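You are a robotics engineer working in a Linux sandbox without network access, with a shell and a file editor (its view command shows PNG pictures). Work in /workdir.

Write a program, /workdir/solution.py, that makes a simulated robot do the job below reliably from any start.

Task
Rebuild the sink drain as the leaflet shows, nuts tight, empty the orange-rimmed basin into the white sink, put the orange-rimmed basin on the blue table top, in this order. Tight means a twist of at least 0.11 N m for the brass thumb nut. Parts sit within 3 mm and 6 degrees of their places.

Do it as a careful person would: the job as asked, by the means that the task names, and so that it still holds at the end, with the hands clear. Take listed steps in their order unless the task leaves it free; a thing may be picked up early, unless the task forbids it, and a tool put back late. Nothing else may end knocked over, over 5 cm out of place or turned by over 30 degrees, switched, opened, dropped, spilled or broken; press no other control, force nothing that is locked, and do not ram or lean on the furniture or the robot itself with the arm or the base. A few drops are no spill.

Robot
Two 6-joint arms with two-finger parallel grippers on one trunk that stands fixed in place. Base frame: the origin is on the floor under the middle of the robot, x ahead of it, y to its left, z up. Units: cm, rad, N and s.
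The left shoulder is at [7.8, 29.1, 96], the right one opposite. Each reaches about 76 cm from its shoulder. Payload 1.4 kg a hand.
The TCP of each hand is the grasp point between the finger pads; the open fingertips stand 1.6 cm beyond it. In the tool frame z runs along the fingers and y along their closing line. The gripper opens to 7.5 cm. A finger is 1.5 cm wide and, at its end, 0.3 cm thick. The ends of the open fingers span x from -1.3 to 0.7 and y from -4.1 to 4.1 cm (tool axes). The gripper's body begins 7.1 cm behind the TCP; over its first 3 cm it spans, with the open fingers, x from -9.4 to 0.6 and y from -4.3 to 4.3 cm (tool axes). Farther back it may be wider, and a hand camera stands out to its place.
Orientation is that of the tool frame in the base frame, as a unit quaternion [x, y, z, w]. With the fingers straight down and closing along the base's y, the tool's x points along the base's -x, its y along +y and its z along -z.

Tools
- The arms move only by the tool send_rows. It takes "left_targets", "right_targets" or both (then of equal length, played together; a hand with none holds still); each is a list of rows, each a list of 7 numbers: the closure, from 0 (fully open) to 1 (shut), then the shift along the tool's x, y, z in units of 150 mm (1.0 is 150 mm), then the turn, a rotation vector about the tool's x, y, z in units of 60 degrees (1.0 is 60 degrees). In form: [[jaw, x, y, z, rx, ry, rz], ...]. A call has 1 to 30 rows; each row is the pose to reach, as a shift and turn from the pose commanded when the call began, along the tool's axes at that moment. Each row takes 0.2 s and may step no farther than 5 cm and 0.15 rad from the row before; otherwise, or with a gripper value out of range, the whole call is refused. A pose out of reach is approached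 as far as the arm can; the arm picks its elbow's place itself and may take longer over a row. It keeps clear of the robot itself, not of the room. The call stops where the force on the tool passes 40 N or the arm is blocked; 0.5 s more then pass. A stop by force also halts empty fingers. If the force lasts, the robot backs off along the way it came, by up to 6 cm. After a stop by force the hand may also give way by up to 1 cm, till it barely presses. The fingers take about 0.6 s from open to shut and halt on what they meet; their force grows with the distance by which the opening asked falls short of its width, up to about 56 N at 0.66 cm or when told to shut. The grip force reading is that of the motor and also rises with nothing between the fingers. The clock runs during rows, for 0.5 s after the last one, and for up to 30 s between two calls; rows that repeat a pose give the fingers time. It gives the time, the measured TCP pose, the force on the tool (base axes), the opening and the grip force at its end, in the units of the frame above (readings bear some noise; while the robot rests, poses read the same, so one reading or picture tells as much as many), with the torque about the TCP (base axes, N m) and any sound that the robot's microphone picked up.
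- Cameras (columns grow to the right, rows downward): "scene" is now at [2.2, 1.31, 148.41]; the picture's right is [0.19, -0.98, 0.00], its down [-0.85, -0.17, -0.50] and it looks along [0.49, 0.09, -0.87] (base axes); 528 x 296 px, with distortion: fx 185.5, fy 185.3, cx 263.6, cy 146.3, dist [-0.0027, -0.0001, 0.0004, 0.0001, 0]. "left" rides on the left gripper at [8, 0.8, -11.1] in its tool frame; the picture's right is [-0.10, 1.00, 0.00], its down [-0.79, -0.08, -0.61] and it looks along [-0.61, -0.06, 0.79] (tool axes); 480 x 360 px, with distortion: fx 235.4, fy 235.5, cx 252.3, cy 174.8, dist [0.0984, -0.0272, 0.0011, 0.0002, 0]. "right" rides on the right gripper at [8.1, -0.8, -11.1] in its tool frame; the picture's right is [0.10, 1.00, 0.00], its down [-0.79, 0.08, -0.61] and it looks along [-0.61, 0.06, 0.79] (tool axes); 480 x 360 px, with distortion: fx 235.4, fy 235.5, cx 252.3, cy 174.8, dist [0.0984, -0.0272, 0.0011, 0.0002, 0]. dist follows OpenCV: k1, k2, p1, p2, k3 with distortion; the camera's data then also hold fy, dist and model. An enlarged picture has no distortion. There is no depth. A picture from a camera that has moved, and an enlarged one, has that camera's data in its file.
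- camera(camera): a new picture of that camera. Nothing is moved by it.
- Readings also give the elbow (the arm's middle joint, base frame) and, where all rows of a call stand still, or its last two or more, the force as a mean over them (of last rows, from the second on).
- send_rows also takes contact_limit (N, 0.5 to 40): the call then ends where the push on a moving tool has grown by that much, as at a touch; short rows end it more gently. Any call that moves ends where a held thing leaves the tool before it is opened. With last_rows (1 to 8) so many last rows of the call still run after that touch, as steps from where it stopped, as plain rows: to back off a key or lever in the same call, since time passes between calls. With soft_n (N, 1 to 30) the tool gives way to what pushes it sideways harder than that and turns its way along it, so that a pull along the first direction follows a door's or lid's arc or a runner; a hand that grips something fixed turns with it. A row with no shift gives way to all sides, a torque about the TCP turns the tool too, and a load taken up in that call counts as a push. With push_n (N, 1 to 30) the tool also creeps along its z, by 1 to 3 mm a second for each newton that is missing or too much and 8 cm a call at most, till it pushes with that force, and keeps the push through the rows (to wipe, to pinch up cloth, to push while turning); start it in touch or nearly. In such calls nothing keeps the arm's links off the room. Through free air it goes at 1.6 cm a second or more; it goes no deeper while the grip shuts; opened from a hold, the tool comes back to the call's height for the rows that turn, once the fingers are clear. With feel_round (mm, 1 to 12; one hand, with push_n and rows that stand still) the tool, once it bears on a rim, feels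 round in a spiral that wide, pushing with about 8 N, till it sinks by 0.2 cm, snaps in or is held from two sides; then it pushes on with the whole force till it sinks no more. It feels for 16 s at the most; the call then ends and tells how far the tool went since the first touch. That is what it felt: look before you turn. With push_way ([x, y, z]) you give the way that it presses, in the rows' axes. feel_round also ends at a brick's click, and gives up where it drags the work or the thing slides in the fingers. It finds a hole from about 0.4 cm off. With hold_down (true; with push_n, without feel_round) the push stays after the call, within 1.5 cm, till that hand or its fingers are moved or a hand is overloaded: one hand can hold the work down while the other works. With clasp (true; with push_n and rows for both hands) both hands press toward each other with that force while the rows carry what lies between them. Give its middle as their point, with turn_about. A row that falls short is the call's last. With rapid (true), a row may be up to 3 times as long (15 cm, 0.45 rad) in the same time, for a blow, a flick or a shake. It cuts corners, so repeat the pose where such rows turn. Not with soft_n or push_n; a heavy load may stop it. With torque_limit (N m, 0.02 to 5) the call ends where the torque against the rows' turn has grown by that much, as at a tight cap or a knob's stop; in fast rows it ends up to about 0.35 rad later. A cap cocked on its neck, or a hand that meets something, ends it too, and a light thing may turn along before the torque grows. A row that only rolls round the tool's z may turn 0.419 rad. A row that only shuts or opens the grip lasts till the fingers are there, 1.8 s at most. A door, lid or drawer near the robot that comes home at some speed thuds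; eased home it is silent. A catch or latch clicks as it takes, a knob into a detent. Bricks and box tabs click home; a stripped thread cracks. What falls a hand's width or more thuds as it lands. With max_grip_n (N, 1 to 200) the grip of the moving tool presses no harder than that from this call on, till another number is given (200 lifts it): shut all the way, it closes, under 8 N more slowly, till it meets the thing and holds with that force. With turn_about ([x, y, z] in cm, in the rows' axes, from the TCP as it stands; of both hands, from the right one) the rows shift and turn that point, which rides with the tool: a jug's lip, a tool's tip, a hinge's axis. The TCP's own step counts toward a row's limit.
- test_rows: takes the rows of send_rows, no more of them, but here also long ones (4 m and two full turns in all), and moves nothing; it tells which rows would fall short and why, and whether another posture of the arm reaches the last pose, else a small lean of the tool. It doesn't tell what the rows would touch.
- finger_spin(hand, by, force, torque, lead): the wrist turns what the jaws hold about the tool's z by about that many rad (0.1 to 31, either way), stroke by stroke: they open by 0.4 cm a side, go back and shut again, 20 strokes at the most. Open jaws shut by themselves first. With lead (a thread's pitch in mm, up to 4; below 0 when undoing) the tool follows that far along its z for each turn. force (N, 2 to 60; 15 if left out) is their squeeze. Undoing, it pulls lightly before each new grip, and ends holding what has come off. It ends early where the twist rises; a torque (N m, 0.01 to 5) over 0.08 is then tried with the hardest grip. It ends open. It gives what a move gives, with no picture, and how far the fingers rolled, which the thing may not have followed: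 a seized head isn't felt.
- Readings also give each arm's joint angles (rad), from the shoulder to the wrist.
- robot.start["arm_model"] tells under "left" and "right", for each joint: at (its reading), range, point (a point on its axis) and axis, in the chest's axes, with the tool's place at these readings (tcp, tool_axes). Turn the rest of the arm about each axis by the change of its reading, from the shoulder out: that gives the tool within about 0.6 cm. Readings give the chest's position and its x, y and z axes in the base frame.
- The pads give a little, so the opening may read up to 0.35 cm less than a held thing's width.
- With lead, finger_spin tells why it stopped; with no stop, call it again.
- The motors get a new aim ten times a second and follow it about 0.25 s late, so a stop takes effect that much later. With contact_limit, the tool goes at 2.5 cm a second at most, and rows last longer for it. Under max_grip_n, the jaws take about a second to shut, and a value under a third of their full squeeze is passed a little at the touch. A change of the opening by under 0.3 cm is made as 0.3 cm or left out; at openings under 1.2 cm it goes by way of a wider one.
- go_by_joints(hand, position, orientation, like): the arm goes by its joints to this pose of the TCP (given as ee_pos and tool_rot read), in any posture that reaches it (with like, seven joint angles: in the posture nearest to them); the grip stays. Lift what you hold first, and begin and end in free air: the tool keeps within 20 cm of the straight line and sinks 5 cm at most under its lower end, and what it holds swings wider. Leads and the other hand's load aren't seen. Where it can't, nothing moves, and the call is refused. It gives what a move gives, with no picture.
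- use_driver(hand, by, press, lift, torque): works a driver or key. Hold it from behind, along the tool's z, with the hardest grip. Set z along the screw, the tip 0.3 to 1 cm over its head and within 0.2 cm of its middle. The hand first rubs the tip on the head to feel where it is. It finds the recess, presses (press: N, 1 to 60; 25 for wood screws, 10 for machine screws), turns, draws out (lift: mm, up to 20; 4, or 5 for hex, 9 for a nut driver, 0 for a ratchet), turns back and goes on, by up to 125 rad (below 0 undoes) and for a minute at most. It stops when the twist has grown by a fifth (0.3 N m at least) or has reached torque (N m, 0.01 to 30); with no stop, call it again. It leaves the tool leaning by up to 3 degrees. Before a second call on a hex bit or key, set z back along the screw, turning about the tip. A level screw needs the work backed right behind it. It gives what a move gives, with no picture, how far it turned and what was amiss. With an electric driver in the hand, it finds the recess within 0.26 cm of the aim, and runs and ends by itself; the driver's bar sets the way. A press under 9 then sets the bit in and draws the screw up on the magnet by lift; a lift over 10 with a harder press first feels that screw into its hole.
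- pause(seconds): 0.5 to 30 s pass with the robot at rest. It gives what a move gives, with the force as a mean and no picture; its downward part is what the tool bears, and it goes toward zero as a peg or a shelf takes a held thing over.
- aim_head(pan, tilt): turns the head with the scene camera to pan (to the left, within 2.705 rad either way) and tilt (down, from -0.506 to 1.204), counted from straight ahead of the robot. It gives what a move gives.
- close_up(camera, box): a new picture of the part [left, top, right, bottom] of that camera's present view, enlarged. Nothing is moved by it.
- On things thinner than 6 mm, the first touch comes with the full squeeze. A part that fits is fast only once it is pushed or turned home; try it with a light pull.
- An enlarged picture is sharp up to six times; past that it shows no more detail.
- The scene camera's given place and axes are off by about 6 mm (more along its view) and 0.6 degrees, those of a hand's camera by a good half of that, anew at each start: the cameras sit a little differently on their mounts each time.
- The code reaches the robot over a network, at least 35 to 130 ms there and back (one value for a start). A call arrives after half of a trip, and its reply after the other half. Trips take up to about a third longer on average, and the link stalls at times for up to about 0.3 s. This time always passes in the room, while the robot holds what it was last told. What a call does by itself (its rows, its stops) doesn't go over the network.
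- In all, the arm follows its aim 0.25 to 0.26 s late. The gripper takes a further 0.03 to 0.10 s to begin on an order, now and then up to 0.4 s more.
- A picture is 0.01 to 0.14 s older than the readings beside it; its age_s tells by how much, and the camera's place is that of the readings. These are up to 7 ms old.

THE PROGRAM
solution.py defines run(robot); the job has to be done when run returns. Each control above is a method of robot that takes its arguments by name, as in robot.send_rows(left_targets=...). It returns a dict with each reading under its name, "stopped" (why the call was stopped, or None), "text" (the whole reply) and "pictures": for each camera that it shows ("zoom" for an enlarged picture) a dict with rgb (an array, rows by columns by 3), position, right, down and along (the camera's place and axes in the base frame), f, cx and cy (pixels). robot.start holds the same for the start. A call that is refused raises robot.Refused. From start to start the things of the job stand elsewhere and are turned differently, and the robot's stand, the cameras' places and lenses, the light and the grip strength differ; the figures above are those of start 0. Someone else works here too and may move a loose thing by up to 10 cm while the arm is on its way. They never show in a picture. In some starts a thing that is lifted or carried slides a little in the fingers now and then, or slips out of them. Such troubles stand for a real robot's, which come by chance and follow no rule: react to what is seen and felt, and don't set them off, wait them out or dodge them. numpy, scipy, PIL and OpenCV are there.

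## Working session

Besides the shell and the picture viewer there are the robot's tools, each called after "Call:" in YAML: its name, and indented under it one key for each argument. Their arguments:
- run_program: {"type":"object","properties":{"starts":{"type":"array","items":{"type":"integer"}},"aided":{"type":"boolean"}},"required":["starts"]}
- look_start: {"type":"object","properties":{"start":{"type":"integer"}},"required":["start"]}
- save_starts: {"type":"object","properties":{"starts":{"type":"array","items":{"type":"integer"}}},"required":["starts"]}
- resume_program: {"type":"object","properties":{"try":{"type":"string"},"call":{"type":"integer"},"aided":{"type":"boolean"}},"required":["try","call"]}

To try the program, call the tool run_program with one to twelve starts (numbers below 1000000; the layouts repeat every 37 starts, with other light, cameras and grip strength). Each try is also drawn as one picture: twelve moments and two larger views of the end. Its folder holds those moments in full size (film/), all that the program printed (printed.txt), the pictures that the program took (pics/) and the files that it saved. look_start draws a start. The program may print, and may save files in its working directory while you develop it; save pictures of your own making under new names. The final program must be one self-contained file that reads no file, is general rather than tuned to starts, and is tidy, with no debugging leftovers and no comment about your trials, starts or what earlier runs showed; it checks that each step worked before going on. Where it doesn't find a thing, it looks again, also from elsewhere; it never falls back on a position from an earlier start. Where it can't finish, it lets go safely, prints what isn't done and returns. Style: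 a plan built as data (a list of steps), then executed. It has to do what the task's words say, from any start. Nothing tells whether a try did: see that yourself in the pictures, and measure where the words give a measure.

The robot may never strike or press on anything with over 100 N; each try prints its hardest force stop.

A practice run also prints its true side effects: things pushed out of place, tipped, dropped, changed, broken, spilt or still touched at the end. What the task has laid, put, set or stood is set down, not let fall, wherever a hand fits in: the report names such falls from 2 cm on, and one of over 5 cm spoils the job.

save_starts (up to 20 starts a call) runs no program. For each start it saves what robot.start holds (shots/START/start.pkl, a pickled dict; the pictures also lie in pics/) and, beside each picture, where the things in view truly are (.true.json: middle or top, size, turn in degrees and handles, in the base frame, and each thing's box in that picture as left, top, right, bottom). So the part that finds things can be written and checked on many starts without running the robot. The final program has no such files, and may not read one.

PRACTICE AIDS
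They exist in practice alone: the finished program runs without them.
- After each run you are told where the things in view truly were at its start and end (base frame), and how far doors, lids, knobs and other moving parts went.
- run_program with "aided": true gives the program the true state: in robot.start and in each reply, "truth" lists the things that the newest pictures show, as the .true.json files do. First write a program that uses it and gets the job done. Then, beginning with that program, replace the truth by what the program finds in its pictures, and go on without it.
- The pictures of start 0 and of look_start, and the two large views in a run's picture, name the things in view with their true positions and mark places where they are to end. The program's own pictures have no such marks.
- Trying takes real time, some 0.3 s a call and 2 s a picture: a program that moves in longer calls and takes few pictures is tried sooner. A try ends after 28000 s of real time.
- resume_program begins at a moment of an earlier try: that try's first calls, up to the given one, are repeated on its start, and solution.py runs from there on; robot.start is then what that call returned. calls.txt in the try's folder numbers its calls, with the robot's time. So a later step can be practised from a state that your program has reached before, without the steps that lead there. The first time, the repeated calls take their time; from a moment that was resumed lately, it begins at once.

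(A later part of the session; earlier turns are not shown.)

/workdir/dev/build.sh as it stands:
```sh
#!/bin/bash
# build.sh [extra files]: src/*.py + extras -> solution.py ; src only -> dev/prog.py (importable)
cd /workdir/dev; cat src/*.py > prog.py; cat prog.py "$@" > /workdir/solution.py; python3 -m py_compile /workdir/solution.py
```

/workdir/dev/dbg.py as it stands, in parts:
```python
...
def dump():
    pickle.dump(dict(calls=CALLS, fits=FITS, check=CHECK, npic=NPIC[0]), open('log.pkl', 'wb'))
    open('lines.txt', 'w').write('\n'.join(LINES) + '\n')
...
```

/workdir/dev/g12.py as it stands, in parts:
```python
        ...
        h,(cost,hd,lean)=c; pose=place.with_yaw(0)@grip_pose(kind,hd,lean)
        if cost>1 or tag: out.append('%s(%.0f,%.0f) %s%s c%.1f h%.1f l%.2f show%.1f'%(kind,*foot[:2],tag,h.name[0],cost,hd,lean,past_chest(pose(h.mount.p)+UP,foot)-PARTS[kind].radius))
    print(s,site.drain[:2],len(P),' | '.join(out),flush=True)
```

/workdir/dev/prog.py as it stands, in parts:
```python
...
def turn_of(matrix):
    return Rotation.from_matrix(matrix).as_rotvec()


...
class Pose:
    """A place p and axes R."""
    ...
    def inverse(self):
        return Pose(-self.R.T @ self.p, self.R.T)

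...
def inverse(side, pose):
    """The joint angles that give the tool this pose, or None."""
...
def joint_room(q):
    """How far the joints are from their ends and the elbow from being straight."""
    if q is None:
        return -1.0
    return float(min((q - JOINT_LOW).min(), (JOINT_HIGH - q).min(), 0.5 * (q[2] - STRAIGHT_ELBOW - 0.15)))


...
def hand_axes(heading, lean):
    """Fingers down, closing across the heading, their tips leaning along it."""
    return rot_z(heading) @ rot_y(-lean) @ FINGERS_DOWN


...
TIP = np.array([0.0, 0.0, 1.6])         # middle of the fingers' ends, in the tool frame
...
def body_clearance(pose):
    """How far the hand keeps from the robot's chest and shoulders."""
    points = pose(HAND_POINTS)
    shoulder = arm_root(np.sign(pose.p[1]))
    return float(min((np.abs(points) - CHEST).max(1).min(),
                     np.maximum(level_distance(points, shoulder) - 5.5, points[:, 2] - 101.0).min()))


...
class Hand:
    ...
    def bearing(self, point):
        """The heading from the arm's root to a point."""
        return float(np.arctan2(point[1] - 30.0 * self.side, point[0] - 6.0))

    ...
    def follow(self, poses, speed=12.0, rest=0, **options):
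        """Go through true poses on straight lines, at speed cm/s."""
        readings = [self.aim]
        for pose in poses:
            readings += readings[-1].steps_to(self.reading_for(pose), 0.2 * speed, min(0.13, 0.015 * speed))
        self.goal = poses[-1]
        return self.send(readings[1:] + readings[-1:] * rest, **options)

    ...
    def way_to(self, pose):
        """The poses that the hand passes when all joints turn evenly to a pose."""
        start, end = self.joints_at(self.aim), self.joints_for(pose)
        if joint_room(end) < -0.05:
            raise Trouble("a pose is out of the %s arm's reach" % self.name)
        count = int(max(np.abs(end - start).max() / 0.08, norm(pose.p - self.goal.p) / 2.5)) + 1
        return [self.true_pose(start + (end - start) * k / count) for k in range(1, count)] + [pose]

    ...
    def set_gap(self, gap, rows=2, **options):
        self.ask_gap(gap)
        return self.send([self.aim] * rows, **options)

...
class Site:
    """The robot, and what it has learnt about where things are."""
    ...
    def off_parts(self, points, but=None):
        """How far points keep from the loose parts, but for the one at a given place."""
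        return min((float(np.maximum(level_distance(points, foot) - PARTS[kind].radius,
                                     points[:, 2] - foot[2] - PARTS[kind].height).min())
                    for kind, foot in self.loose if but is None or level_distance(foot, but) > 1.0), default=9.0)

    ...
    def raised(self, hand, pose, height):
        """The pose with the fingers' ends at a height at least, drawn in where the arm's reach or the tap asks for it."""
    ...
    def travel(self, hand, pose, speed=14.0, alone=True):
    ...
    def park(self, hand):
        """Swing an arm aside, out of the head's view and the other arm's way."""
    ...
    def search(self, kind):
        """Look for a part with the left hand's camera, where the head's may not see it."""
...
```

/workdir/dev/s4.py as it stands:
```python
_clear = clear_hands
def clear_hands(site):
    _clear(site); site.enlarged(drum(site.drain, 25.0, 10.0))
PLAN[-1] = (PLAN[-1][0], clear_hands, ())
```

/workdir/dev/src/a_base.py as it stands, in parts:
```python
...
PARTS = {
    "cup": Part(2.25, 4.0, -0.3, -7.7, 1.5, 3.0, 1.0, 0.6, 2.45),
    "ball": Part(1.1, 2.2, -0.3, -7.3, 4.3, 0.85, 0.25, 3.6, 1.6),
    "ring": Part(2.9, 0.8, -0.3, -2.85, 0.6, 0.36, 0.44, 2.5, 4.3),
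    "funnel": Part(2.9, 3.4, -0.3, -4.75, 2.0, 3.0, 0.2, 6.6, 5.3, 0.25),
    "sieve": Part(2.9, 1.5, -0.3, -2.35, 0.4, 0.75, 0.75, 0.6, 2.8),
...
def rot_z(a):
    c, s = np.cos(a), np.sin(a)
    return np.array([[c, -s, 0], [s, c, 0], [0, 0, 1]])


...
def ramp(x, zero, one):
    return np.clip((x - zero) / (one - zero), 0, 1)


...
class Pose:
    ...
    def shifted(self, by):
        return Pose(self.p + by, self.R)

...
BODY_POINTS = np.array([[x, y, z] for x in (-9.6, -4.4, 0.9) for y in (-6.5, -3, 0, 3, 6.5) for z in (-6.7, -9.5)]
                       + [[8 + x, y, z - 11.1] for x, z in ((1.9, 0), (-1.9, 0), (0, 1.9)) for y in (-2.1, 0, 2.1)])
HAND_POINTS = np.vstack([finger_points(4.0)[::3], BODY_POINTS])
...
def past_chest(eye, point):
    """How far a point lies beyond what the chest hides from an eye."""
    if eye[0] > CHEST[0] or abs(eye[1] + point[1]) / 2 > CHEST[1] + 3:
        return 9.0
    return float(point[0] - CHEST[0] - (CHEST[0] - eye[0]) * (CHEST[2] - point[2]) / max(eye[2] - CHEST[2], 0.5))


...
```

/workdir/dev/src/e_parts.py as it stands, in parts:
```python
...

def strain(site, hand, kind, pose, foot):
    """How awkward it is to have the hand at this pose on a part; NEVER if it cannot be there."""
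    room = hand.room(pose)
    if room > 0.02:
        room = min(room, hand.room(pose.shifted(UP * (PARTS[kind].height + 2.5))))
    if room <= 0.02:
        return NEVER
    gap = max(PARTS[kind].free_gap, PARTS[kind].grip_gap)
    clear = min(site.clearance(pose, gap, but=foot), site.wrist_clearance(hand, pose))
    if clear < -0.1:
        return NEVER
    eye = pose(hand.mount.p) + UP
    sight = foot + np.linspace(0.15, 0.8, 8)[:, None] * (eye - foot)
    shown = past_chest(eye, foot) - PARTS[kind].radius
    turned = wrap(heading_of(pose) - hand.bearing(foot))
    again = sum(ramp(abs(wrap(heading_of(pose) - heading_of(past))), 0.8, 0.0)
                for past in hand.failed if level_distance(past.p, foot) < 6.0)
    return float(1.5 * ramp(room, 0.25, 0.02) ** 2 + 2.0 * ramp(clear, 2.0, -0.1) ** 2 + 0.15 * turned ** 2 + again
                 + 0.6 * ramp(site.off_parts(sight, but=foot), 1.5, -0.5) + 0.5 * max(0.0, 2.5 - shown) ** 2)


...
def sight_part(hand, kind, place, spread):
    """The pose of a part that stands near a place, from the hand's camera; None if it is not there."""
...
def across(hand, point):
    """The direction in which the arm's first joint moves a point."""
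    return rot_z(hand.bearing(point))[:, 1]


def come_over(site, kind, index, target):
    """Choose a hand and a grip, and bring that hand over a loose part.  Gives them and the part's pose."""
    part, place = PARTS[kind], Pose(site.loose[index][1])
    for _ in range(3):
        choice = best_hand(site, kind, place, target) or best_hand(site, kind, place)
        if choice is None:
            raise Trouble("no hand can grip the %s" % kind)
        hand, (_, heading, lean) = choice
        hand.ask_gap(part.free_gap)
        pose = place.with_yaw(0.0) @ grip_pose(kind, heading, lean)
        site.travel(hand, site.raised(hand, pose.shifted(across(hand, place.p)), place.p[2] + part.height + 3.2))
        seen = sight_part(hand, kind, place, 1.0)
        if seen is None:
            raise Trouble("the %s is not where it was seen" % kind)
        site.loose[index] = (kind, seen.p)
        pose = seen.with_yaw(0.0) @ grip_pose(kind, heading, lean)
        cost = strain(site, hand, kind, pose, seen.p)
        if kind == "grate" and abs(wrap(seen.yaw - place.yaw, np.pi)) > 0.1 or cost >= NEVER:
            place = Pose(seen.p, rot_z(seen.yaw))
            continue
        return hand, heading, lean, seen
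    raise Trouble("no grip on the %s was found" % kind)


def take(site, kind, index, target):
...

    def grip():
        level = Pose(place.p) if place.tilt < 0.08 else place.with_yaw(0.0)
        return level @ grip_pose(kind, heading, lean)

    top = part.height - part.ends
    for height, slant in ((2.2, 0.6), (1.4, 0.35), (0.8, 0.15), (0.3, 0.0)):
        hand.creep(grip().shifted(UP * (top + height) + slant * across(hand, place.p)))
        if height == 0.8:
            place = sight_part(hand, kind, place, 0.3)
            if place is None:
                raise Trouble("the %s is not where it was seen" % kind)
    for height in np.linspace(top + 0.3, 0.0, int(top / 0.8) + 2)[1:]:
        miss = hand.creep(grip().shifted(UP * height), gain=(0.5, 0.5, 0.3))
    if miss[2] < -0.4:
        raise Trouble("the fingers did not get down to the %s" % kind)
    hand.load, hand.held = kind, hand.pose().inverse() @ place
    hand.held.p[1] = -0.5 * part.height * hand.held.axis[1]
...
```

```bash
cd /workdir/dev && cat > g14.py <<'EOF'
from prog import *
import pickle,re
out=pickle.load(open('/workdir/runs/045_start9/probe.pkl','rb'))
zs=np.arange(88.0,73.9,-0.5)
for x,y,hd,lean,t in out:
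    m=re.search(r'fall short: row ([\d, ]+) \((.*)\)',t)
    R=hand_axes(hd,lean)
    mine=next((z for z in zs if body_clearance(Pose([x,y,z],R)@Pose(-TIP))<0),None)
    if m:
        k=int(m.group(1).split(',')[0]); z=zs[k-1]
        print(x,y,hd,lean,'first',z,'mine',mine,'cl %.1f'%body_clearance(Pose([x,y,z],R)@Pose(-TIP)),m.group(2)[:75])
    else: print(x,y,hd,lean,'ok','mine',mine,'cl %.1f'%body_clearance(Pose([x,y,74],R)@Pose(-TIP)),t[:30])
EOF
python3 g14.py | cut -c1-130
```

```text
20.5 33.0 0.0 0.35 first 88.0 mine 88.0 cl -4.3 row 1: the arm would meet the robot's body; short by 5.9 cm and 0.332 rad; 
22.0 33.0 0.0 0.35 first 88.0 mine 88.0 cl -3.0 row 1: the arm would meet the robot's body; short by 5.7 cm and 0.314 rad; 
19.0 33.0 0.0 0.0 first 88.0 mine 88.0 cl -0.4 row 1: the arm would meet the robot's body; short by 2.5 cm and 0.14 rad; n
20.5 33.0 0.0 0.0 first 88.0 mine 88.0 cl -0.3 row 1: the arm would meet the robot's body; short by 0.4 cm and 0.017 rad; 
22.0 33.0 0.0 0.0 ok mine 74.5 cl -0.9 every row is in reach
20.5 33.0 0.6 0.35 first 88.0 mine 88.0 cl -1.9 row 1: the arm would meet the robot's body; short by 8.7 cm and 0.262 rad; 
22.0 33.0 0.6 0.35 first 88.0 mine 88.0 cl -0.9 row 1: the arm would meet the robot's body; short by 8.0 cm and 0.227 rad; 
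19.0 33.0 0.6 0.0 first 88.0 mine 88.0 cl -0.3 row 1: the arm would meet the robot's body; short by 3.7 cm and 0.105 rad; 
20.5 33.0 0.6 0.0 first 86.0 mine 88.0 cl -0.3 row 5: the arm would meet the robot's body; short by 0.6 cm and 0.0 rad; an
22.0 33.0 0.6 0.0 ok mine 74.5 cl -0.9 every row is in reach
19.0 33.0 1.0 0.35 first 86.0 mine 84.0 cl 0.1 row 5: the arm would meet the robot's body; short by 0.3 cm and 0.0 rad; no
20.5 33.0 1.0 0.35 first 84.0 mine 80.5 cl 1.2 row 9: the arm would meet the robot's body; short by 0.6 cm and 0.0 rad; no
22.0 33.0 1.0 0.35 first 81.0 mine 78.0 cl 1.2 row 15: the arm would meet the robot's body; short by 0.6 cm and 0.0 rad; n
19.0 33.0 1.0 0.0 first 85.5 mine 81.5 cl 0.5 row 6: the arm would meet the robot's body; short by 0.6 cm and 0.0 rad; no
20.5 33.0 1.0 0.0 first 83.0 mine 77.0 cl 1.3 row 11: the arm would meet the robot's body; short by 0.4 cm and 0.0 rad; n
22.0 33.0 1.0 0.0 ok mine 77.0 cl -0.3 every row is in reach
19.0 33.0 1.3 0.35 first 88.0 mine 88.0 cl -0.0 row 1: the arm would meet the robot's body; short by 1.4 cm and 0.017 rad; 
20.5 33.0 1.3 0.35 first 85.0 mine 80.5 cl 1.4 row 7: the arm would meet the robot's body; short by 0.6 cm and 0.0 rad; no
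22.0 33.0 1.3 0.35 first 81.0 mine 78.0 cl 1.5 row 15: the arm would meet the robot's body; short by 0.8 cm and 0.0 rad; n
19.0 33.0 1.3 0.0 first 85.5 mine 83.0 cl 0.4 row 6: the arm would meet the robot's body; short by 0.6 cm and 0.0 rad; no
20.5 33.0 1.3 0.0 first 84.5 mine 78.0 cl 1.5 row 8: the arm would meet the robot's body; short by 0.5 cm and 0.0 rad; no
22.0 33.0 1.3 0.0 first 79.5 mine 77.0 cl 1.5 row 18: the arm would meet the robot's body; short by 0.7 cm and 0.0 rad; n
19.0 33.0 1.57 0.35 first 88.0 mine 82.0 cl 1.0 row 1: the arm would meet the robot's body; short by 1.8 cm and 0.052 rad; 
20.5 33.0 1.57 0.35 first 85.0 mine 78.0 cl 1.6 row 7: the arm would meet the robot's body; short by 0.4 cm and 0.0 rad; no
22.0 33.0 1.57 0.35 first 80.5 mine 78.0 cl 1.7 row 16: the arm would meet the robot's body; short by 0.4 cm and 0.0 rad; n
19.0 33.0 1.57 0.0 first 85.5 mine 82.0 cl 0.5 row 6: the arm would meet the robot's body; short by 0.6 cm and 0.0 rad; no
20.5 33.0 1.57 0.0 first 84.5 mine 77.0 cl 1.6 row 8: the arm would meet the robot's body; short by 0.6 cm and 0.0 rad; no
22.0 33.0 1.57 0.0 first 80.0 mine 77.0 cl 1.7 row 17: the arm would meet the robot's body; short by 0.3 cm and 0.0 rad; n
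19.0 33.0 1.9 0.35 first 85.5 mine 83.0 cl 0.4 row 6: the arm would meet the robot's body; short by 0.8 cm and 0.0 rad; no
20.5 33.0 1.9 0.35 first 84.5 mine 79.0 cl 1.4 row 8: the arm would meet the robot's body; short by 0.3 cm and 0.0 rad; no
22.0 33.0 1.9 0.35 first 80.0 mine 76.0 cl 1.3 row 17: the arm would meet the robot's body; short by 0.4 cm and 0.0 rad; n
19.0 33.0 1.9 0.0 first 85.5 mine 84.0 cl 0.4 row 6: the arm would meet the robot's body; short by 0.5 cm and 0.0 rad; no
20.5 33.0 1.9 0.0 first 85.0 mine 80.5 cl 1.2 row 7: the arm would meet the robot's body; short by 0.3 cm and 0.0 rad; no
22.0 33.0 1.9 0.0 first 82.0 mine 78.5 cl 1.3 row 13: the arm would meet the robot's body; short by 0.5 cm and 0.0 rad; n
19.0 33.0 -0.6 0.35 first 85.5 mine 88.0 cl -0.0 row 6: the arm would meet the robot's body; short by 0.6 cm and 0.0 rad; no
20.5 33.0 -0.6 0.35 first 82.5 mine 79.0 cl 1.0 row 12: the arm would meet the robot's body; short by 0.3 cm and 0.0 rad; n
22.0 33.0 -0.6 0.35 first 79.5 mine 78.0 cl 0.9 row 18: the arm would meet the robot's body; short by 0.5 cm and 0.0 rad; n
19.0 33.0 -0.6 0.0 first 85.5 mine 78.5 cl 0.9 row 6: the arm would meet the robot's body; short by 0.4 cm and 0.0 rad; no
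20.5 33.0 -0.6 0.0 ok mine 77.0 cl -0.9 every row is in reach
22.0 33.0 -0.6 0.0 ok mine 74.5 cl -0.9 every row is in reach
19.0 33.0 -1.0 0.35 first 88.0 mine 84.0 cl 0.6 row 1: the arm would meet the robot's body; short by 2.0 cm and 0.209 rad; 
20.5 33.0 -1.0 0.35 first 84.0 mine 81.0 cl 1.3 row 9: the arm would meet the robot's body; short by 0.7 cm and 0.0 rad; no
22.0 33.0 -1.0 0.35 first 81.0 mine 78.0 cl 1.4 row 15: the arm would meet the robot's body; short by 0.5 cm and 0.0 rad; n
19.0 33.0 -1.0 0.0 first 85.5 mine 82.0 cl 0.5 row 6: the arm would meet the robot's body; short by 0.5 cm and 0.0 rad; no
20.5 33.0 -1.0 0.0 first 82.5 mine 77.0 cl 1.3 row 12: the arm would meet the robot's body; short by 0.5 cm and 0.0 rad; n
22.0 33.0 -1.0 0.0 first 75.5 mine 77.0 cl -0.2 row 26: the arm would meet the robot's body; short by 0.3 cm and 0.0 rad; n
19.0 33.0 -1.3 0.35 first 88.0 mine 83.5 cl 1.4 row 1: the arm would meet the robot's body; short by 0.4 cm and 0.052 rad; 
20.5 33.0 -1.3 0.35 first 85.0 mine 79.0 cl 1.3 row 7: the arm would meet the robot's body; short by 0.6 cm and 0.0 rad; no
22.0 33.0 -1.3 0.35 first 81.0 mine 78.0 cl 1.6 row 15: the arm would meet the robot's body; short by 0.7 cm and 0.0 rad; n
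19.0 33.0 -1.3 0.0 first 85.5 mine 82.0 cl 0.4 row 6: the arm would meet the robot's body; short by 0.5 cm and 0.0 rad; no
20.5 33.0 -1.3 0.0 first 85.0 mine 77.0 cl 1.6 row 7: the arm would meet the robot's body; short by 0.4 cm and 0.0 rad; no
22.0 33.0 -1.3 0.0 first 79.5 mine 77.0 cl 1.6 row 18: the arm would meet the robot's body; short by 0.7 cm and 0.0 rad; n
19.0 33.0 -1.57 0.35 first 87.5 mine 82.5 cl 1.2 row 2: the arm would meet the robot's body; short by 0.4 cm and 0.0 rad; no
20.5 33.0 -1.57 0.35 first 84.5 mine 78.0 cl 1.6 row 8: the arm would meet the robot's body; short by 0.8 cm and 0.0 rad; no
22.0 33.0 -1.57 0.35 first 80.5 mine 78.0 cl 1.7 row 16: the arm would meet the robot's body; short by 0.3 cm and 0.0 rad; n
19.0 33.0 -1.57 0.0 first 88.0 mine 82.5 cl 1.2 row 1: the arm would meet the robot's body; short by 0.9 cm and 0.105 rad; 
20.5 33.0 -1.57 0.0 first 84.5 mine 77.0 cl 1.6 row 8: the arm would meet the robot's body; short by 0.6 cm and 0.0 rad; no
22.0 33.0 -1.57 0.0 first 79.5 mine 77.0 cl 1.7 row 18: the arm would meet the robot's body; short by 0.7 cm and 0.0 rad; n
19.0 33.0 -1.9 0.0 first 88.0 mine 88.0 cl -0.0 row 1: the arm would meet the robot's body; short by 3.2 cm and 0.471 rad; 
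20.5 33.0 -1.9 0.0 first 88.0 mine 81.0 cl 1.1 row 1: the arm would meet the robot's body; short by 0.9 cm and 0.14 rad; n
22.0 33.0 -1.9 0.0 first 82.0 mine 79.0 cl 1.0 row 13: the arm would meet the robot's body; short by 0.4 cm and 0.0 rad; n
19.0 14.0 0.0 0.35 first 88.0 mine 80.0 cl 2.1 row 1: the arm would meet the robot's body; short by 22.6 cm and 0.698 rad;
20.5 14.0 0.0 0.35 first 88.0 mine 78.0 cl 3.2 row 1: the arm would meet the robot's body; short by 22.1 cm and 0.681 rad;
22.0 14.0 0.0 0.35 first 88.0 mine 78.0 cl 4.3 row 1: the arm would meet the robot's body; short by 21.1 cm and 0.646 rad;
19.0 14.0 0.0 0.0 ok mine 74.5 cl -0.9 every row is in reach
20.5 14.0 0.0 0.0 ok mine 74.5 cl -0.9 every row is in reach
22.0 14.0 0.0 0.0 ok mine 74.5 cl -0.9 every row is in reach
19.0 14.0 0.6 0.35 first 88.0 mine 83.5 cl 2.3 row 1: the arm would meet the robot's body; short by 15.6 cm and 0.262 rad;
20.5 14.0 0.6 0.35 first 82.0 mine 80.5 cl 0.7 row 13: the arm would meet the robot's body; short by 0.8 cm and 0.0 rad; n
22.0 14.0 0.6 0.35 first 79.5 mine 78.0 cl 0.7 row 18: the arm would meet the robot's body; short by 0.4 cm and 0.0 rad; n
19.0 14.0 0.6 0.0 first 85.5 mine 78.0 cl 0.9 row 6: the arm would meet the robot's body; short by 0.5 cm and 0.0 rad; no
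20.5 14.0 0.6 0.0 ok mine 77.0 cl -0.9 every row is in reach
22.0 14.0 0.6 0.0 ok mine 74.5 cl -0.9 every row is in reach
19.0 14.0 -0.6 0.35 first 88.0 mine 82.5 cl 1.7 row 1: the arm would meet the robot's body; short by 22.2 cm and 1.03 rad; 
20.5 14.0 -0.6 0.35 first 88.0 mine 79.0 cl 2.4 row 1: the arm would meet the robot's body; short by 21.9 cm and 1.012 rad;
22.0 14.0 -0.6 0.35 first 88.0 mine 78.0 cl 3.3 row 1: the arm would meet the robot's body; short by 21.4 cm and 0.977 rad;
19.0 14.0 -0.6 0.0 first 88.0 mine 78.5 cl 2.3 row 1: the arm would meet the robot's body; short by 15.9 cm and 0.716 rad;
20.5 14.0 -0.6 0.0 ok mine 77.0 cl -0.9 every row is in reach
22.0 14.0 -0.6 0.0 ok mine 74.5 cl -0.9 every row is in reach
19.0 14.0 -1.0 0.35 first 88.0 mine 84.0 cl 1.3 row 1: the arm would meet the robot's body; short by 20.0 cm and 1.134 rad;
20.5 14.0 -1.0 0.35 first 88.0 mine 81.0 cl 2.1 row 1: the arm would meet the robot's body; short by 19.8 cm and 1.117 rad;
22.0 14.0 -1.0 0.35 first 88.0 mine 78.0 cl 3.2 row 1: the arm would meet the robot's body; short by 19.4 cm and 1.082 rad;
19.0 14.0 -1.0 0.0 first 88.0 mine 82.0 cl 2.3 row 1: the arm would meet the robot's body; short by 17.3 cm and 0.942 rad;
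20.5 14.0 -1.0 0.0 first 82.5 mine 77.0 cl 1.3 row 12: the arm would meet the robot's body; short by 0.4 cm and 0.0 rad; n
22.0 14.0 -1.0 0.0 first 75.0 mine 77.0 cl -0.2 row 27: the arm would meet the robot's body; short by 0.8 cm and 0.0 rad; n
19.0 14.0 -1.3 0.35 first 88.0 mine 83.5 cl 2.1 row 1: the arm would meet the robot's body; short by 16.4 cm and 1.047 rad;
20.5 14.0 -1.3 0.35 first 88.0 mine 79.0 cl 2.1 row 1: the arm would meet the robot's body; short by 15.0 cm and 0.96 rad; 
22.0 14.0 -1.3 0.35 first 81.0 mine 78.0 cl 1.6 row 15: the arm would meet the robot's body; short by 0.7 cm and 0.0 rad; n
19.0 14.0 -1.3 0.0 first 88.0 mine 82.0 cl 2.3 row 1: the arm would meet the robot's body; short by 13.1 cm and 0.82 rad; 
20.5 14.0 -1.3 0.0 first 85.0 mine 77.0 cl 1.6 row 7: the arm would meet the robot's body; short by 0.4 cm and 0.0 rad; no
22.0 14.0 -1.3 0.0 first 79.5 mine 77.0 cl 1.6 row 18: the arm would meet the robot's body; short by 0.7 cm and 0.0 rad; n
19.0 14.0 -1.57 0.35 first 85.5 mine 82.5 cl 0.4 row 6: the arm would meet the robot's body; short by 0.7 cm and 0.0 rad; no
20.5 14.0 -1.57 0.35 first 84.5 mine 78.0 cl 1.6 row 8: the arm would meet the robot's body; short by 0.8 cm and 0.0 rad; no
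22.0 14.0 -1.57 0.35 first 80.0 mine 78.0 cl 1.7 row 17: the arm would meet the robot's body; short by 0.8 cm and 0.0 rad; n
19.0 14.0 -1.57 0.0 first 85.5 mine 82.5 cl 0.4 row 6: the arm would meet the robot's body; short by 0.4 cm and 0.0 rad; no
20.5 14.0 -1.57 0.0 first 84.5 mine 77.0 cl 1.6 row 8: the arm would meet the robot's body; short by 0.7 cm and 0.0 rad; no
22.0 14.0 -1.57 0.0 first 79.5 mine 77.0 cl 1.7 row 18: the arm would meet the robot's body; short by 0.7 cm and 0.0 rad; n
19.0 14.0 -1.9 0.35 first 85.5 mine 83.5 cl 0.7 row 6: the arm would meet the robot's body; short by 0.6 cm and 0.0 rad; no
20.5 14.0 -1.9 0.35 first 84.0 mine 78.0 cl 1.3 row 9: the arm would meet the robot's body; short by 0.8 cm and 0.0 rad; no
22.0 14.0 -1.9 0.35 first 79.5 mine 76.0 cl 1.3 row 18: the arm would meet the robot's body; short by 0.7 cm and 0.0 rad; n
19.0 14.0 -1.9 0.0 first 85.5 mine 84.0 cl 0.4 row 6: the arm would meet the robot's body; short by 0.4 cm and 0.0 rad; no
20.5 14.0 -1.9 0.0 first 84.5 mine 81.0 cl 1.0 row 8: the arm would meet the robot's body; short by 0.8 cm and 0.0 rad; no
22.0 14.0 -1.9 0.0 first 82.0 mine 79.0 cl 1.0 row 13: the arm would meet the robot's body; short by 0.4 cm and 0.0 rad; n
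19.0 14.0 -2.3 0.35 first 88.0 mine 83.5 cl 2.1 row 1: the arm would meet the robot's body; short by 20.4 cm and 1.501 rad;
20.5 14.0 -2.3 0.35 first 88.0 mine 79.5 cl 2.5 row 1: the arm would meet the robot's body; short by 19.8 cm and 1.449 rad;
22.0 14.0 -2.3 0.35 first 88.0 mine 77.0 cl 3.4 row 1: joint 6 at its end (1 is at the shoulder); short by 20.1 cm and 1.44
19.0 14.0 -2.3 0.0 first 88.0 mine 84.0 cl 2.3 row 1: the arm would meet the robot's body; short by 22.4 cm and 1.623 rad;
20.5 14.0 -2.3 0.0 first 88.0 mine 82.5 cl 2.4 row 1: the arm would meet the robot's body; short by 22.1 cm and 1.588 rad;
22.0 14.0 -2.3 0.0 first 88.0 mine 79.0 cl 3.2 row 1: the arm would meet the robot's body; short by 21.7 cm and 1.553 rad;
19.0 14.0 -2.7 0.35 first 88.0 mine 81.5 cl 2.4 row 1: the arm would meet the robot's body; short by 20.1 cm and 1.274 rad;
20.5 14.0 -2.7 0.35 first 88.0 mine 77.0 cl 2.9 row 1: joint 6 at its end (1 is at the shoulder); short by 18.9 cm and 1.18
22.0 14.0 -2.7 0.35 first 88.0 mine 74.5 cl 3.9 row 1: joint 6 at its end (1 is at the shoulder); short by 19.0 cm and 1.18
19.0 14.0 -2.7 0.0 first 88.0 mine 84.0 cl 2.3 row 1: the arm would meet the robot's body; short by 21.6 cm and 1.361 rad;
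20.5 14.0 -2.7 0.0 first 88.0 mine 82.5 cl 2.9 row 1: the arm would meet the robot's body; short by 21.2 cm and 1.326 rad;
22.0 14.0 -2.7 0.0 first 88.0 mine 81.0 cl 3.6 row 1: the arm would meet the robot's body; short by 20.7 cm and 1.292 rad;
```

```bash
cd /workdir/dev && cat > t20.py <<'EOF'

import pickle, re
def run(robot):
    site = Site(robot); out = []
    for h in site.hands.values(): site.park(h)
    h = site.hands['left']; h.set_gap(1.0, rows=4)
    for y, hds in ((33.0, (1.9, 1.57, 1.0, 0.0, -1.0, -1.57)), (14.0, (0.0, -1.0, -1.57, -1.9, -2.3, -2.7))):
      for hd in hds:
        h.follow(h.way_to(Pose([27, y, 88], hand_axes(hd, 0.0)) @ Pose(-TIP)), 20.0)
        for lean in (0.5, 0.35, 0.0):
            for x in (19.0, 20.5, 22.0):
                R = hand_axes(hd, lean)
                zs = np.arange(88.0, 73.9, -0.5)
                poses = [Pose([x + (6 if z == 88 else 0), y, z], R) @ Pose(-TIP) for z in zs]
                if joint_room(inverse(1, poses[-1])) < 0: continue
                rows = [[h.closure] + np.r_[s.p / 15, turn_of(s.R) * 3 / np.pi].tolist() for s in (h.command.inverse() @ p for p in poses)]
                try: t = robot.test_rows(left_targets=rows)['text']
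                except robot.Refused as e: t = 'REFUSED %s' % e
                out.append((x, y, hd, lean, t))
    pickle.dump(out, open('probe.pkl', 'wb'))
    print(len(out))
EOF
./build.sh t20.py; sed -i 's/045_start9/046_start9/' g14.py
```

```text
(no output)
```

Call:
run_program:
  starts: [9]

```text
start 9: the program ran to its end; ended at 48 s after 111 calls; force stops 0; side effects: none; picture: runs/046_start9/film.png
truly, at the start (base frame, cm): teal trap cup middle [20.7, 32.9, 76.0], turned -152.0 degrees; orange float ball middle [20.3, 12.1, 75.1], turned 147.0 degrees; black seal ring middle [27.4, 11.5, 74.4], turned -89.0 degrees; blue dip funnel middle [45.1, 24.1, 75.7], turned 81.0 degrees; yellow hair sieve middle [40.5, 10.3, 74.7], turned 49.0 degrees; cream drain grate middle [36.8, 36.1, 75.1], turned -108.0 degrees; brass thumb nut middle [25.2, 19.5, 74.7], turned 179.0 degrees; brass thumb nut middle [27.7, 27.3, 74.7], turned 4.0 degrees; orange-rimmed basin middle [43.7, -50.5, 79.8], turned 29.0 degrees; blue table top top [47.9, -10.0, 74.0], turned -90.0 degrees; grey ball rest middle [20.9, 23.0, 74.2], turned -90.0 degrees
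truly, at the end (base frame, cm): teal trap cup middle [20.7, 32.9, 76.0], turned -152.0 degrees; orange float ball middle [20.3, 12.1, 75.1], turned 147.0 degrees; black seal ring middle [27.4, 11.5, 74.4], turned -89.0 degrees; blue dip funnel middle [45.1, 24.1, 75.7], turned 81.0 degrees; yellow hair sieve middle [40.5, 10.3, 74.7], turned 49.0 degrees; cream drain grate middle [36.8, 36.1, 75.1], turned -108.0 degrees; brass thumb nut middle [25.2, 19.5, 74.7], turned 179.0 degrees; brass thumb nut middle [27.7, 27.3, 74.7], turned 4.0 degrees; orange-rimmed basin middle [43.7, -50.5, 79.8], turned 29.0 degrees; blue table top top [47.9, -10.0, 74.0], turned -90.0 degrees; grey ball rest middle [20.9, 23.0, 74.2], turned -90.0 degrees; drain leaflet middle [64.5, 28.8, 87.3], turned -103.0 degrees
96
```

```bash
cd /workdir/dev && python3 g14.py | sed 's/the arm would meet the robot.s body/BODY/; s/every row is in reach//' | cut -c1-80
```

```text
20.5 33.0 1.9 0.5 first 75.0 mine 78.5 cl -1.3 row 27: BODY; short by 0.7 cm and
22.0 33.0 1.9 0.5 ok mine 76.0 cl -0.3 
19.0 33.0 1.9 0.35 first 80.0 mine 83.0 cl -0.9 row 17: BODY; short by 0.4 cm an
20.5 33.0 1.9 0.35 first 76.5 mine 79.0 cl -0.7 row 24: BODY; short by 0.8 cm an
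22.0 33.0 1.9 0.35 ok mine 76.0 cl -0.8 
19.0 33.0 1.9 0.0 first 82.0 mine 84.0 cl -0.6 row 13: BODY; short by 0.3 cm and
20.5 33.0 1.9 0.0 first 80.0 mine 80.5 cl -0.7 row 17: BODY; short by 0.4 cm and
22.0 33.0 1.9 0.0 first 78.5 mine 78.5 cl -0.2 row 20: BODY; short by 0.5 cm and
19.0 33.0 1.57 0.5 first 80.0 mine 82.5 cl -1.0 row 17: BODY; short by 0.7 cm an
20.5 33.0 1.57 0.5 first 77.5 mine 78.5 cl -1.3 row 22: BODY; short by 0.7 cm an
22.0 33.0 1.57 0.5 ok mine 78.5 cl -0.7 
19.0 33.0 1.57 0.35 first 80.0 mine 82.0 cl -0.7 row 17: BODY; short by 0.4 cm a
20.5 33.0 1.57 0.35 first 77.0 mine 78.0 cl -1.2 row 23: BODY; short by 0.7 cm a
22.0 33.0 1.57 0.35 ok mine 78.0 cl -0.7 
19.0 33.0 1.57 0.0 first 79.5 mine 82.0 cl -0.8 row 18: BODY; short by 0.3 cm an
20.5 33.0 1.57 0.0 first 76.5 mine 77.0 cl -0.9 row 24: BODY; short by 0.7 cm an
22.0 33.0 1.57 0.0 ok mine 77.0 cl -0.7 
20.5 33.0 1.0 0.5 first 80.0 mine 81.0 cl -0.7 row 17: BODY; short by 0.6 cm and
22.0 33.0 1.0 0.5 first 79.0 mine 80.0 cl -1.1 row 19: BODY; short by 0.6 cm and
19.0 33.0 1.0 0.35 first 81.5 mine 84.0 cl -0.7 row 14: BODY; short by 0.6 cm an
20.5 33.0 1.0 0.35 first 78.5 mine 80.5 cl -0.3 row 20: BODY; short by 0.4 cm an
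22.0 33.0 1.0 0.35 first 77.0 mine 78.0 cl -1.3 row 23: BODY; short by 0.5 cm an
19.0 33.0 1.0 0.0 first 79.0 mine 81.5 cl -0.8 row 19: BODY; short by 0.4 cm and
20.5 33.0 1.0 0.0 ok mine 77.0 cl -1.7 
22.0 33.0 1.0 0.0 ok mine 77.0 cl -0.3 
20.5 33.0 0.0 0.35 first 87.5 mine 88.0 cl -4.3 row 2: BODY; short by 5.3 cm and
22.0 33.0 0.0 0.35 first 87.5 mine 88.0 cl -3.0 row 2: BODY; short by 3.7 cm and
19.0 33.0 0.0 0.0 first 87.5 mine 88.0 cl -0.8 row 2: BODY; short by 2.0 cm and 
20.5 33.0 0.0 0.0 first 87.5 mine 88.0 cl -0.8 row 2: BODY; short by 0.5 cm and 
22.0 33.0 0.0 0.0 ok mine 74.5 cl -0.9 
19.0 33.0 -1.0 0.5 first 82.5 mine 84.5 cl -0.5 row 12: BODY; short by 0.4 cm an
20.5 33.0 -1.0 0.5 first 80.0 mine 81.5 cl -0.4 row 17: BODY; short by 0.6 cm an
22.0 33.0 -1.0 0.5 first 76.5 mine 80.0 cl -2.2 row 24: BODY; short by 0.5 cm an
19.0 33.0 -1.0 0.35 first 81.5 mine 84.0 cl -0.8 row 14: BODY; short by 0.6 cm a
20.5 33.0 -1.0 0.35 first 79.0 mine 81.0 cl -0.4 row 19: BODY; short by 0.4 cm a
22.0 33.0 -1.0 0.35 first 76.5 mine 78.0 cl -1.8 row 24: BODY; short by 0.5 cm a
19.0 33.0 -1.0 0.0 first 79.0 mine 82.0 cl -0.7 row 19: BODY; short by 0.4 cm an
20.5 33.0 -1.0 0.0 ok mine 77.0 cl -1.7 
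22.0 33.0 -1.0 0.0 ok mine 77.0 cl -0.3 
19.0 33.0 -1.57 0.35 first 80.0 mine 82.5 cl -0.8 row 17: BODY; short by 0.4 cm 
20.5 33.0 -1.57 0.35 first 74.5 mine 78.0 cl -2.2 row 28: BODY; short by 0.5 cm 
22.0 33.0 -1.57 0.35 ok mine 78.0 cl -0.7 
19.0 33.0 -1.57 0.0 first 79.0 mine 82.5 cl -0.8 row 19: BODY; short by 0.8 cm a
20.5 33.0 -1.57 0.0 first 76.5 mine 77.0 cl -0.9 row 24: BODY; short by 0.6 cm a
22.0 33.0 -1.57 0.0 ok mine 77.0 cl -0.7 
19.0 14.0 0.0 0.5 first 82.0 mine 82.0 cl -0.0 row 13: BODY; short by 0.5 cm and
20.5 14.0 0.0 0.5 first 79.0 mine 80.0 cl -1.1 row 19: BODY; short by 0.6 cm and
22.0 14.0 0.0 0.5 first 79.0 mine 80.0 cl -1.1 row 19: BODY; short by 0.6 cm and
19.0 14.0 0.0 0.35 first 80.0 mine 80.0 cl -0.0 row 17: BODY; short by 0.5 cm an
20.5 14.0 0.0 0.35 first 77.0 mine 78.0 cl -1.3 row 23: BODY; short by 0.5 cm an
22.0 14.0 0.0 0.35 first 77.0 mine 78.0 cl -1.3 row 23: BODY; short by 0.5 cm an
19.0 14.0 0.0 0.0 ok mine 74.5 cl -0.9 
20.5 14.0 0.0 0.0 ok mine 74.5 cl -0.9 
22.0 14.0 0.0 0.0 ok mine 74.5 cl -0.9 
19.0 14.0 -1.0 0.5 first 87.5 mine 84.5 cl 0.2 row 2: BODY; short by 1.3 cm and 
20.5 14.0 -1.0 0.5 first 80.0 mine 81.5 cl -0.4 row 17: BODY; short by 0.6 cm an
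22.0 14.0 -1.0 0.5 first 79.0 mine 80.0 cl -1.1 row 19: BODY; short by 0.6 cm an
19.0 14.0 -1.0 0.35 first 86.0 mine 84.0 cl 0.5 row 5: BODY; short by 0.5 cm and
20.5 14.0 -1.0 0.35 first 79.0 mine 81.0 cl -0.4 row 19: BODY; short by 0.4 cm a
22.0 14.0 -1.0 0.35 first 77.0 mine 78.0 cl -1.3 row 23: BODY; short by 0.5 cm a
19.0 14.0 -1.0 0.0 first 79.0 mine 82.0 cl -0.7 row 19: BODY; short by 0.4 cm an
20.5 14.0 -1.0 0.0 ok mine 77.0 cl -1.7 
22.0 14.0 -1.0 0.0 ok mine 77.0 cl -0.3 
19.0 14.0 -1.57 0.5 first 80.0 mine 82.5 cl -0.8 row 17: BODY; short by 0.7 cm a
20.5 14.0 -1.57 0.5 first 74.0 mine 78.5 cl -2.2 row 29: BODY; short by 0.5 cm a
22.0 14.0 -1.57 0.5 ok mine 78.5 cl -0.7 
19.0 14.0 -1.57 0.35 first 80.0 mine 82.5 cl -0.8 row 17: BODY; short by 0.4 cm 
20.5 14.0 -1.57 0.35 first 74.5 mine 78.0 cl -2.2 row 28: BODY; short by 0.5 cm 
22.0 14.0 -1.57 0.35 ok mine 78.0 cl -0.7 
19.0 14.0 -1.57 0.0 first 79.5 mine 82.5 cl -0.8 row 18: BODY; short by 0.3 cm a
20.5 14.0 -1.57 0.0 first 76.5 mine 77.0 cl -0.9 row 24: BODY; short by 0.6 cm a
22.0 14.0 -1.57 0.0 ok mine 77.0 cl -0.7 
19.0 14.0 -1.9 0.5 first 79.0 mine 82.5 cl -0.4 row 19: BODY; short by 0.3 cm an
20.5 14.0 -1.9 0.5 first 75.0 mine 78.5 cl -1.3 row 27: BODY; short by 0.8 cm an
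22.0 14.0 -1.9 0.5 ok mine 76.0 cl -0.3 
19.0 14.0 -1.9 0.35 first 80.0 mine 83.5 cl -0.6 row 17: BODY; short by 0.3 cm a
20.5 14.0 -1.9 0.35 first 76.5 mine 78.0 cl -0.8 row 24: BODY; short by 0.8 cm a
22.0 14.0 -1.9 0.35 first 74.0 mine 76.0 cl -0.8 row 29: BODY; short by 0.7 cm a
19.0 14.0 -1.9 0.0 first 82.0 mine 84.0 cl -0.7 row 13: BODY; short by 0.3 cm an
20.5 14.0 -1.9 0.0 first 80.0 mine 81.0 cl -0.5 row 17: BODY; short by 0.4 cm an
22.0 14.0 -1.9 0.0 first 78.5 mine 79.0 cl -0.2 row 20: BODY; short by 0.5 cm an
19.0 14.0 -2.3 0.5 first 79.5 mine 82.5 cl -0.4 row 18: BODY; short by 0.3 cm an
20.5 14.0 -2.3 0.5 first 76.5 mine 76.5 cl -0.3 row 24: BODY; short by 0.6 cm an
22.0 14.0 -2.3 0.5 ok mine None cl 0.2 
19.0 14.0 -2.3 0.35 first 81.0 mine 83.5 cl -0.7 row 15: BODY; short by 0.4 cm a
20.5 14.0 -2.3 0.35 first 78.0 mine 79.5 cl -0.2 row 21: BODY; short by 0.7 cm a
22.0 14.0 -2.3 0.35 first 76.5 mine 77.0 cl -0.0 row 24: BODY; short by 0.3 cm a
19.0 14.0 -2.3 0.0 first 83.0 mine 84.0 cl -0.6 row 11: BODY; short by 0.4 cm an
20.5 14.0 -2.3 0.0 first 81.0 mine 82.5 cl -0.2 row 15: BODY; short by 0.7 cm an
22.0 14.0 -2.3 0.0 first 80.0 mine 79.0 cl 0.0 row 17: BODY; short by 0.4 cm and
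19.0 14.0 -2.7 0.35 first 88.0 mine 81.5 cl 2.4 row 1: joint 6 at its end (1 is 
20.5 14.0 -2.7 0.35 first 88.0 mine 77.0 cl 2.9 row 1: joint 6 at its end (1 is 
22.0 14.0 -2.7 0.35 first 88.0 mine 74.5 cl 3.9 row 1: joint 6 at its end (1 is 
19.0 14.0 -2.7 0.0 first 83.0 mine 84.0 cl -0.6 row 11: BODY; short by 0.7 cm an
20.5 14.0 -2.7 0.0 first 81.5 mine 82.5 cl -0.1 row 14: BODY; short by 0.6 cm an
22.0 14.0 -2.7 0.0 first 80.5 mine 81.0 cl -0.0 row 16: BODY; short by 0.3 cm an
```

```bash
cd /workdir/dev && cp -r src src_old6 && python3 - <<'EOF'
import re
p='src/e_parts.py'; s=open(p).read()
s=s.replace('''def strain(site, hand, kind, pose, foot):''','''def shown(hand, kind, pose, foot):
    """How far a part lies beyond what the chest hides from the hand's camera at a pose."""
    return past_chest(pose(hand.mount.p), foot) - PARTS[kind].radius


def strain(site, hand, kind, pose, foot):''')
s=s.replace('''    shown = past_chest(eye, foot) - PARTS[kind].radius
''','')
s=s.replace('''+ 0.6 * ramp(site.off_parts(sight, but=foot), 1.5, -0.5) + 0.5 * max(0.0, 2.5 - shown) ** 2)''','''+ 0.6 * ramp(site.off_parts(sight, but=foot), 1.5, -0.5) + ramp(shown(hand, kind, pose, foot), 2.5, 1.5))''')
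s=s.replace('''    """The direction in which the arm's first joint moves a point."""
    return rot_z(hand.bearing(point))[:, 1]''','''    """The direction in which the arm's first joint moves a point outward."""
    return hand.side * rot_z(hand.bearing(point))[:, 1]''')
s=s.replace('''        site.travel(hand, site.raised(hand, pose.shifted(across(hand, place.p)), place.p[2] + part.height + 3.2))
''','''        pose = site.raised(hand, pose.shifted(across(hand, place.p)), place.p[2] + part.height + 3.2)
        while shown(hand, kind, pose, place.p) < 2.5:
            pose = pose.shifted([0.4, 0.0, 0.2])
        site.travel(hand, pose)
''')
s=s.replace('''        if height == 0.8:
            place = sight_part(hand, kind, place, 0.3)''','''        if height == 0.8 and shown(hand, kind, hand.goal, place.p) > 1.5:
            place = sight_part(hand, kind, place, 0.3)''')
open(p,'w').write(s)
p='src/a_base.py'; s=open(p).read()
s=s.replace("for x, z in ((1.9, 0), (-1.9, 0), (0, 1.9)) for y in (-2.1, 0, 2.1)])","for x, z in ((1.5, 0), (-1.5, 0), (0, 1.4)) for y in (-2.1, 0, 2.1)])")
open(p,'w').write(s)
EOF
./build.sh; sed -i "s/past_chest(pose(h.mount.p)+UP,foot)-PARTS\[kind\].radius/shown(h,kind,pose,foot)/" g12.py; python3 g12.py 9 11 18 19
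```

```text
9 [ 36.9 -10. ] 8 cup(21,33) l c3.7 h-0.4 l-0.05 show-4.5 | ball(20,12) r c2.0 h2.8 l0.70 show7.9
11 [ 41.9 -10. ] 8 ball(21,16) r c3.2 h2.8 l0.60 show7.9 | nut(23,32) l c2.3 h0.1 l-0.15 show8.1
18 [41.9  5. ] 8 nut(21,38) l c1.9 h0.5 l-0.25 show3.3
19 [ 41.9 -10. ] 8 cup(24,35) l c1.0 h1.7 l0.35 show6.8 | ring(24,14) r c1.3 h2.8 l0.60 show6.1 | nut(21,8) r c3.4 h2.6 l0.70 show8.1
```

```bash
cd /workdir/dev && ./build.sh dbg.py wrap.py s4.py
```

```text
(no output)
```

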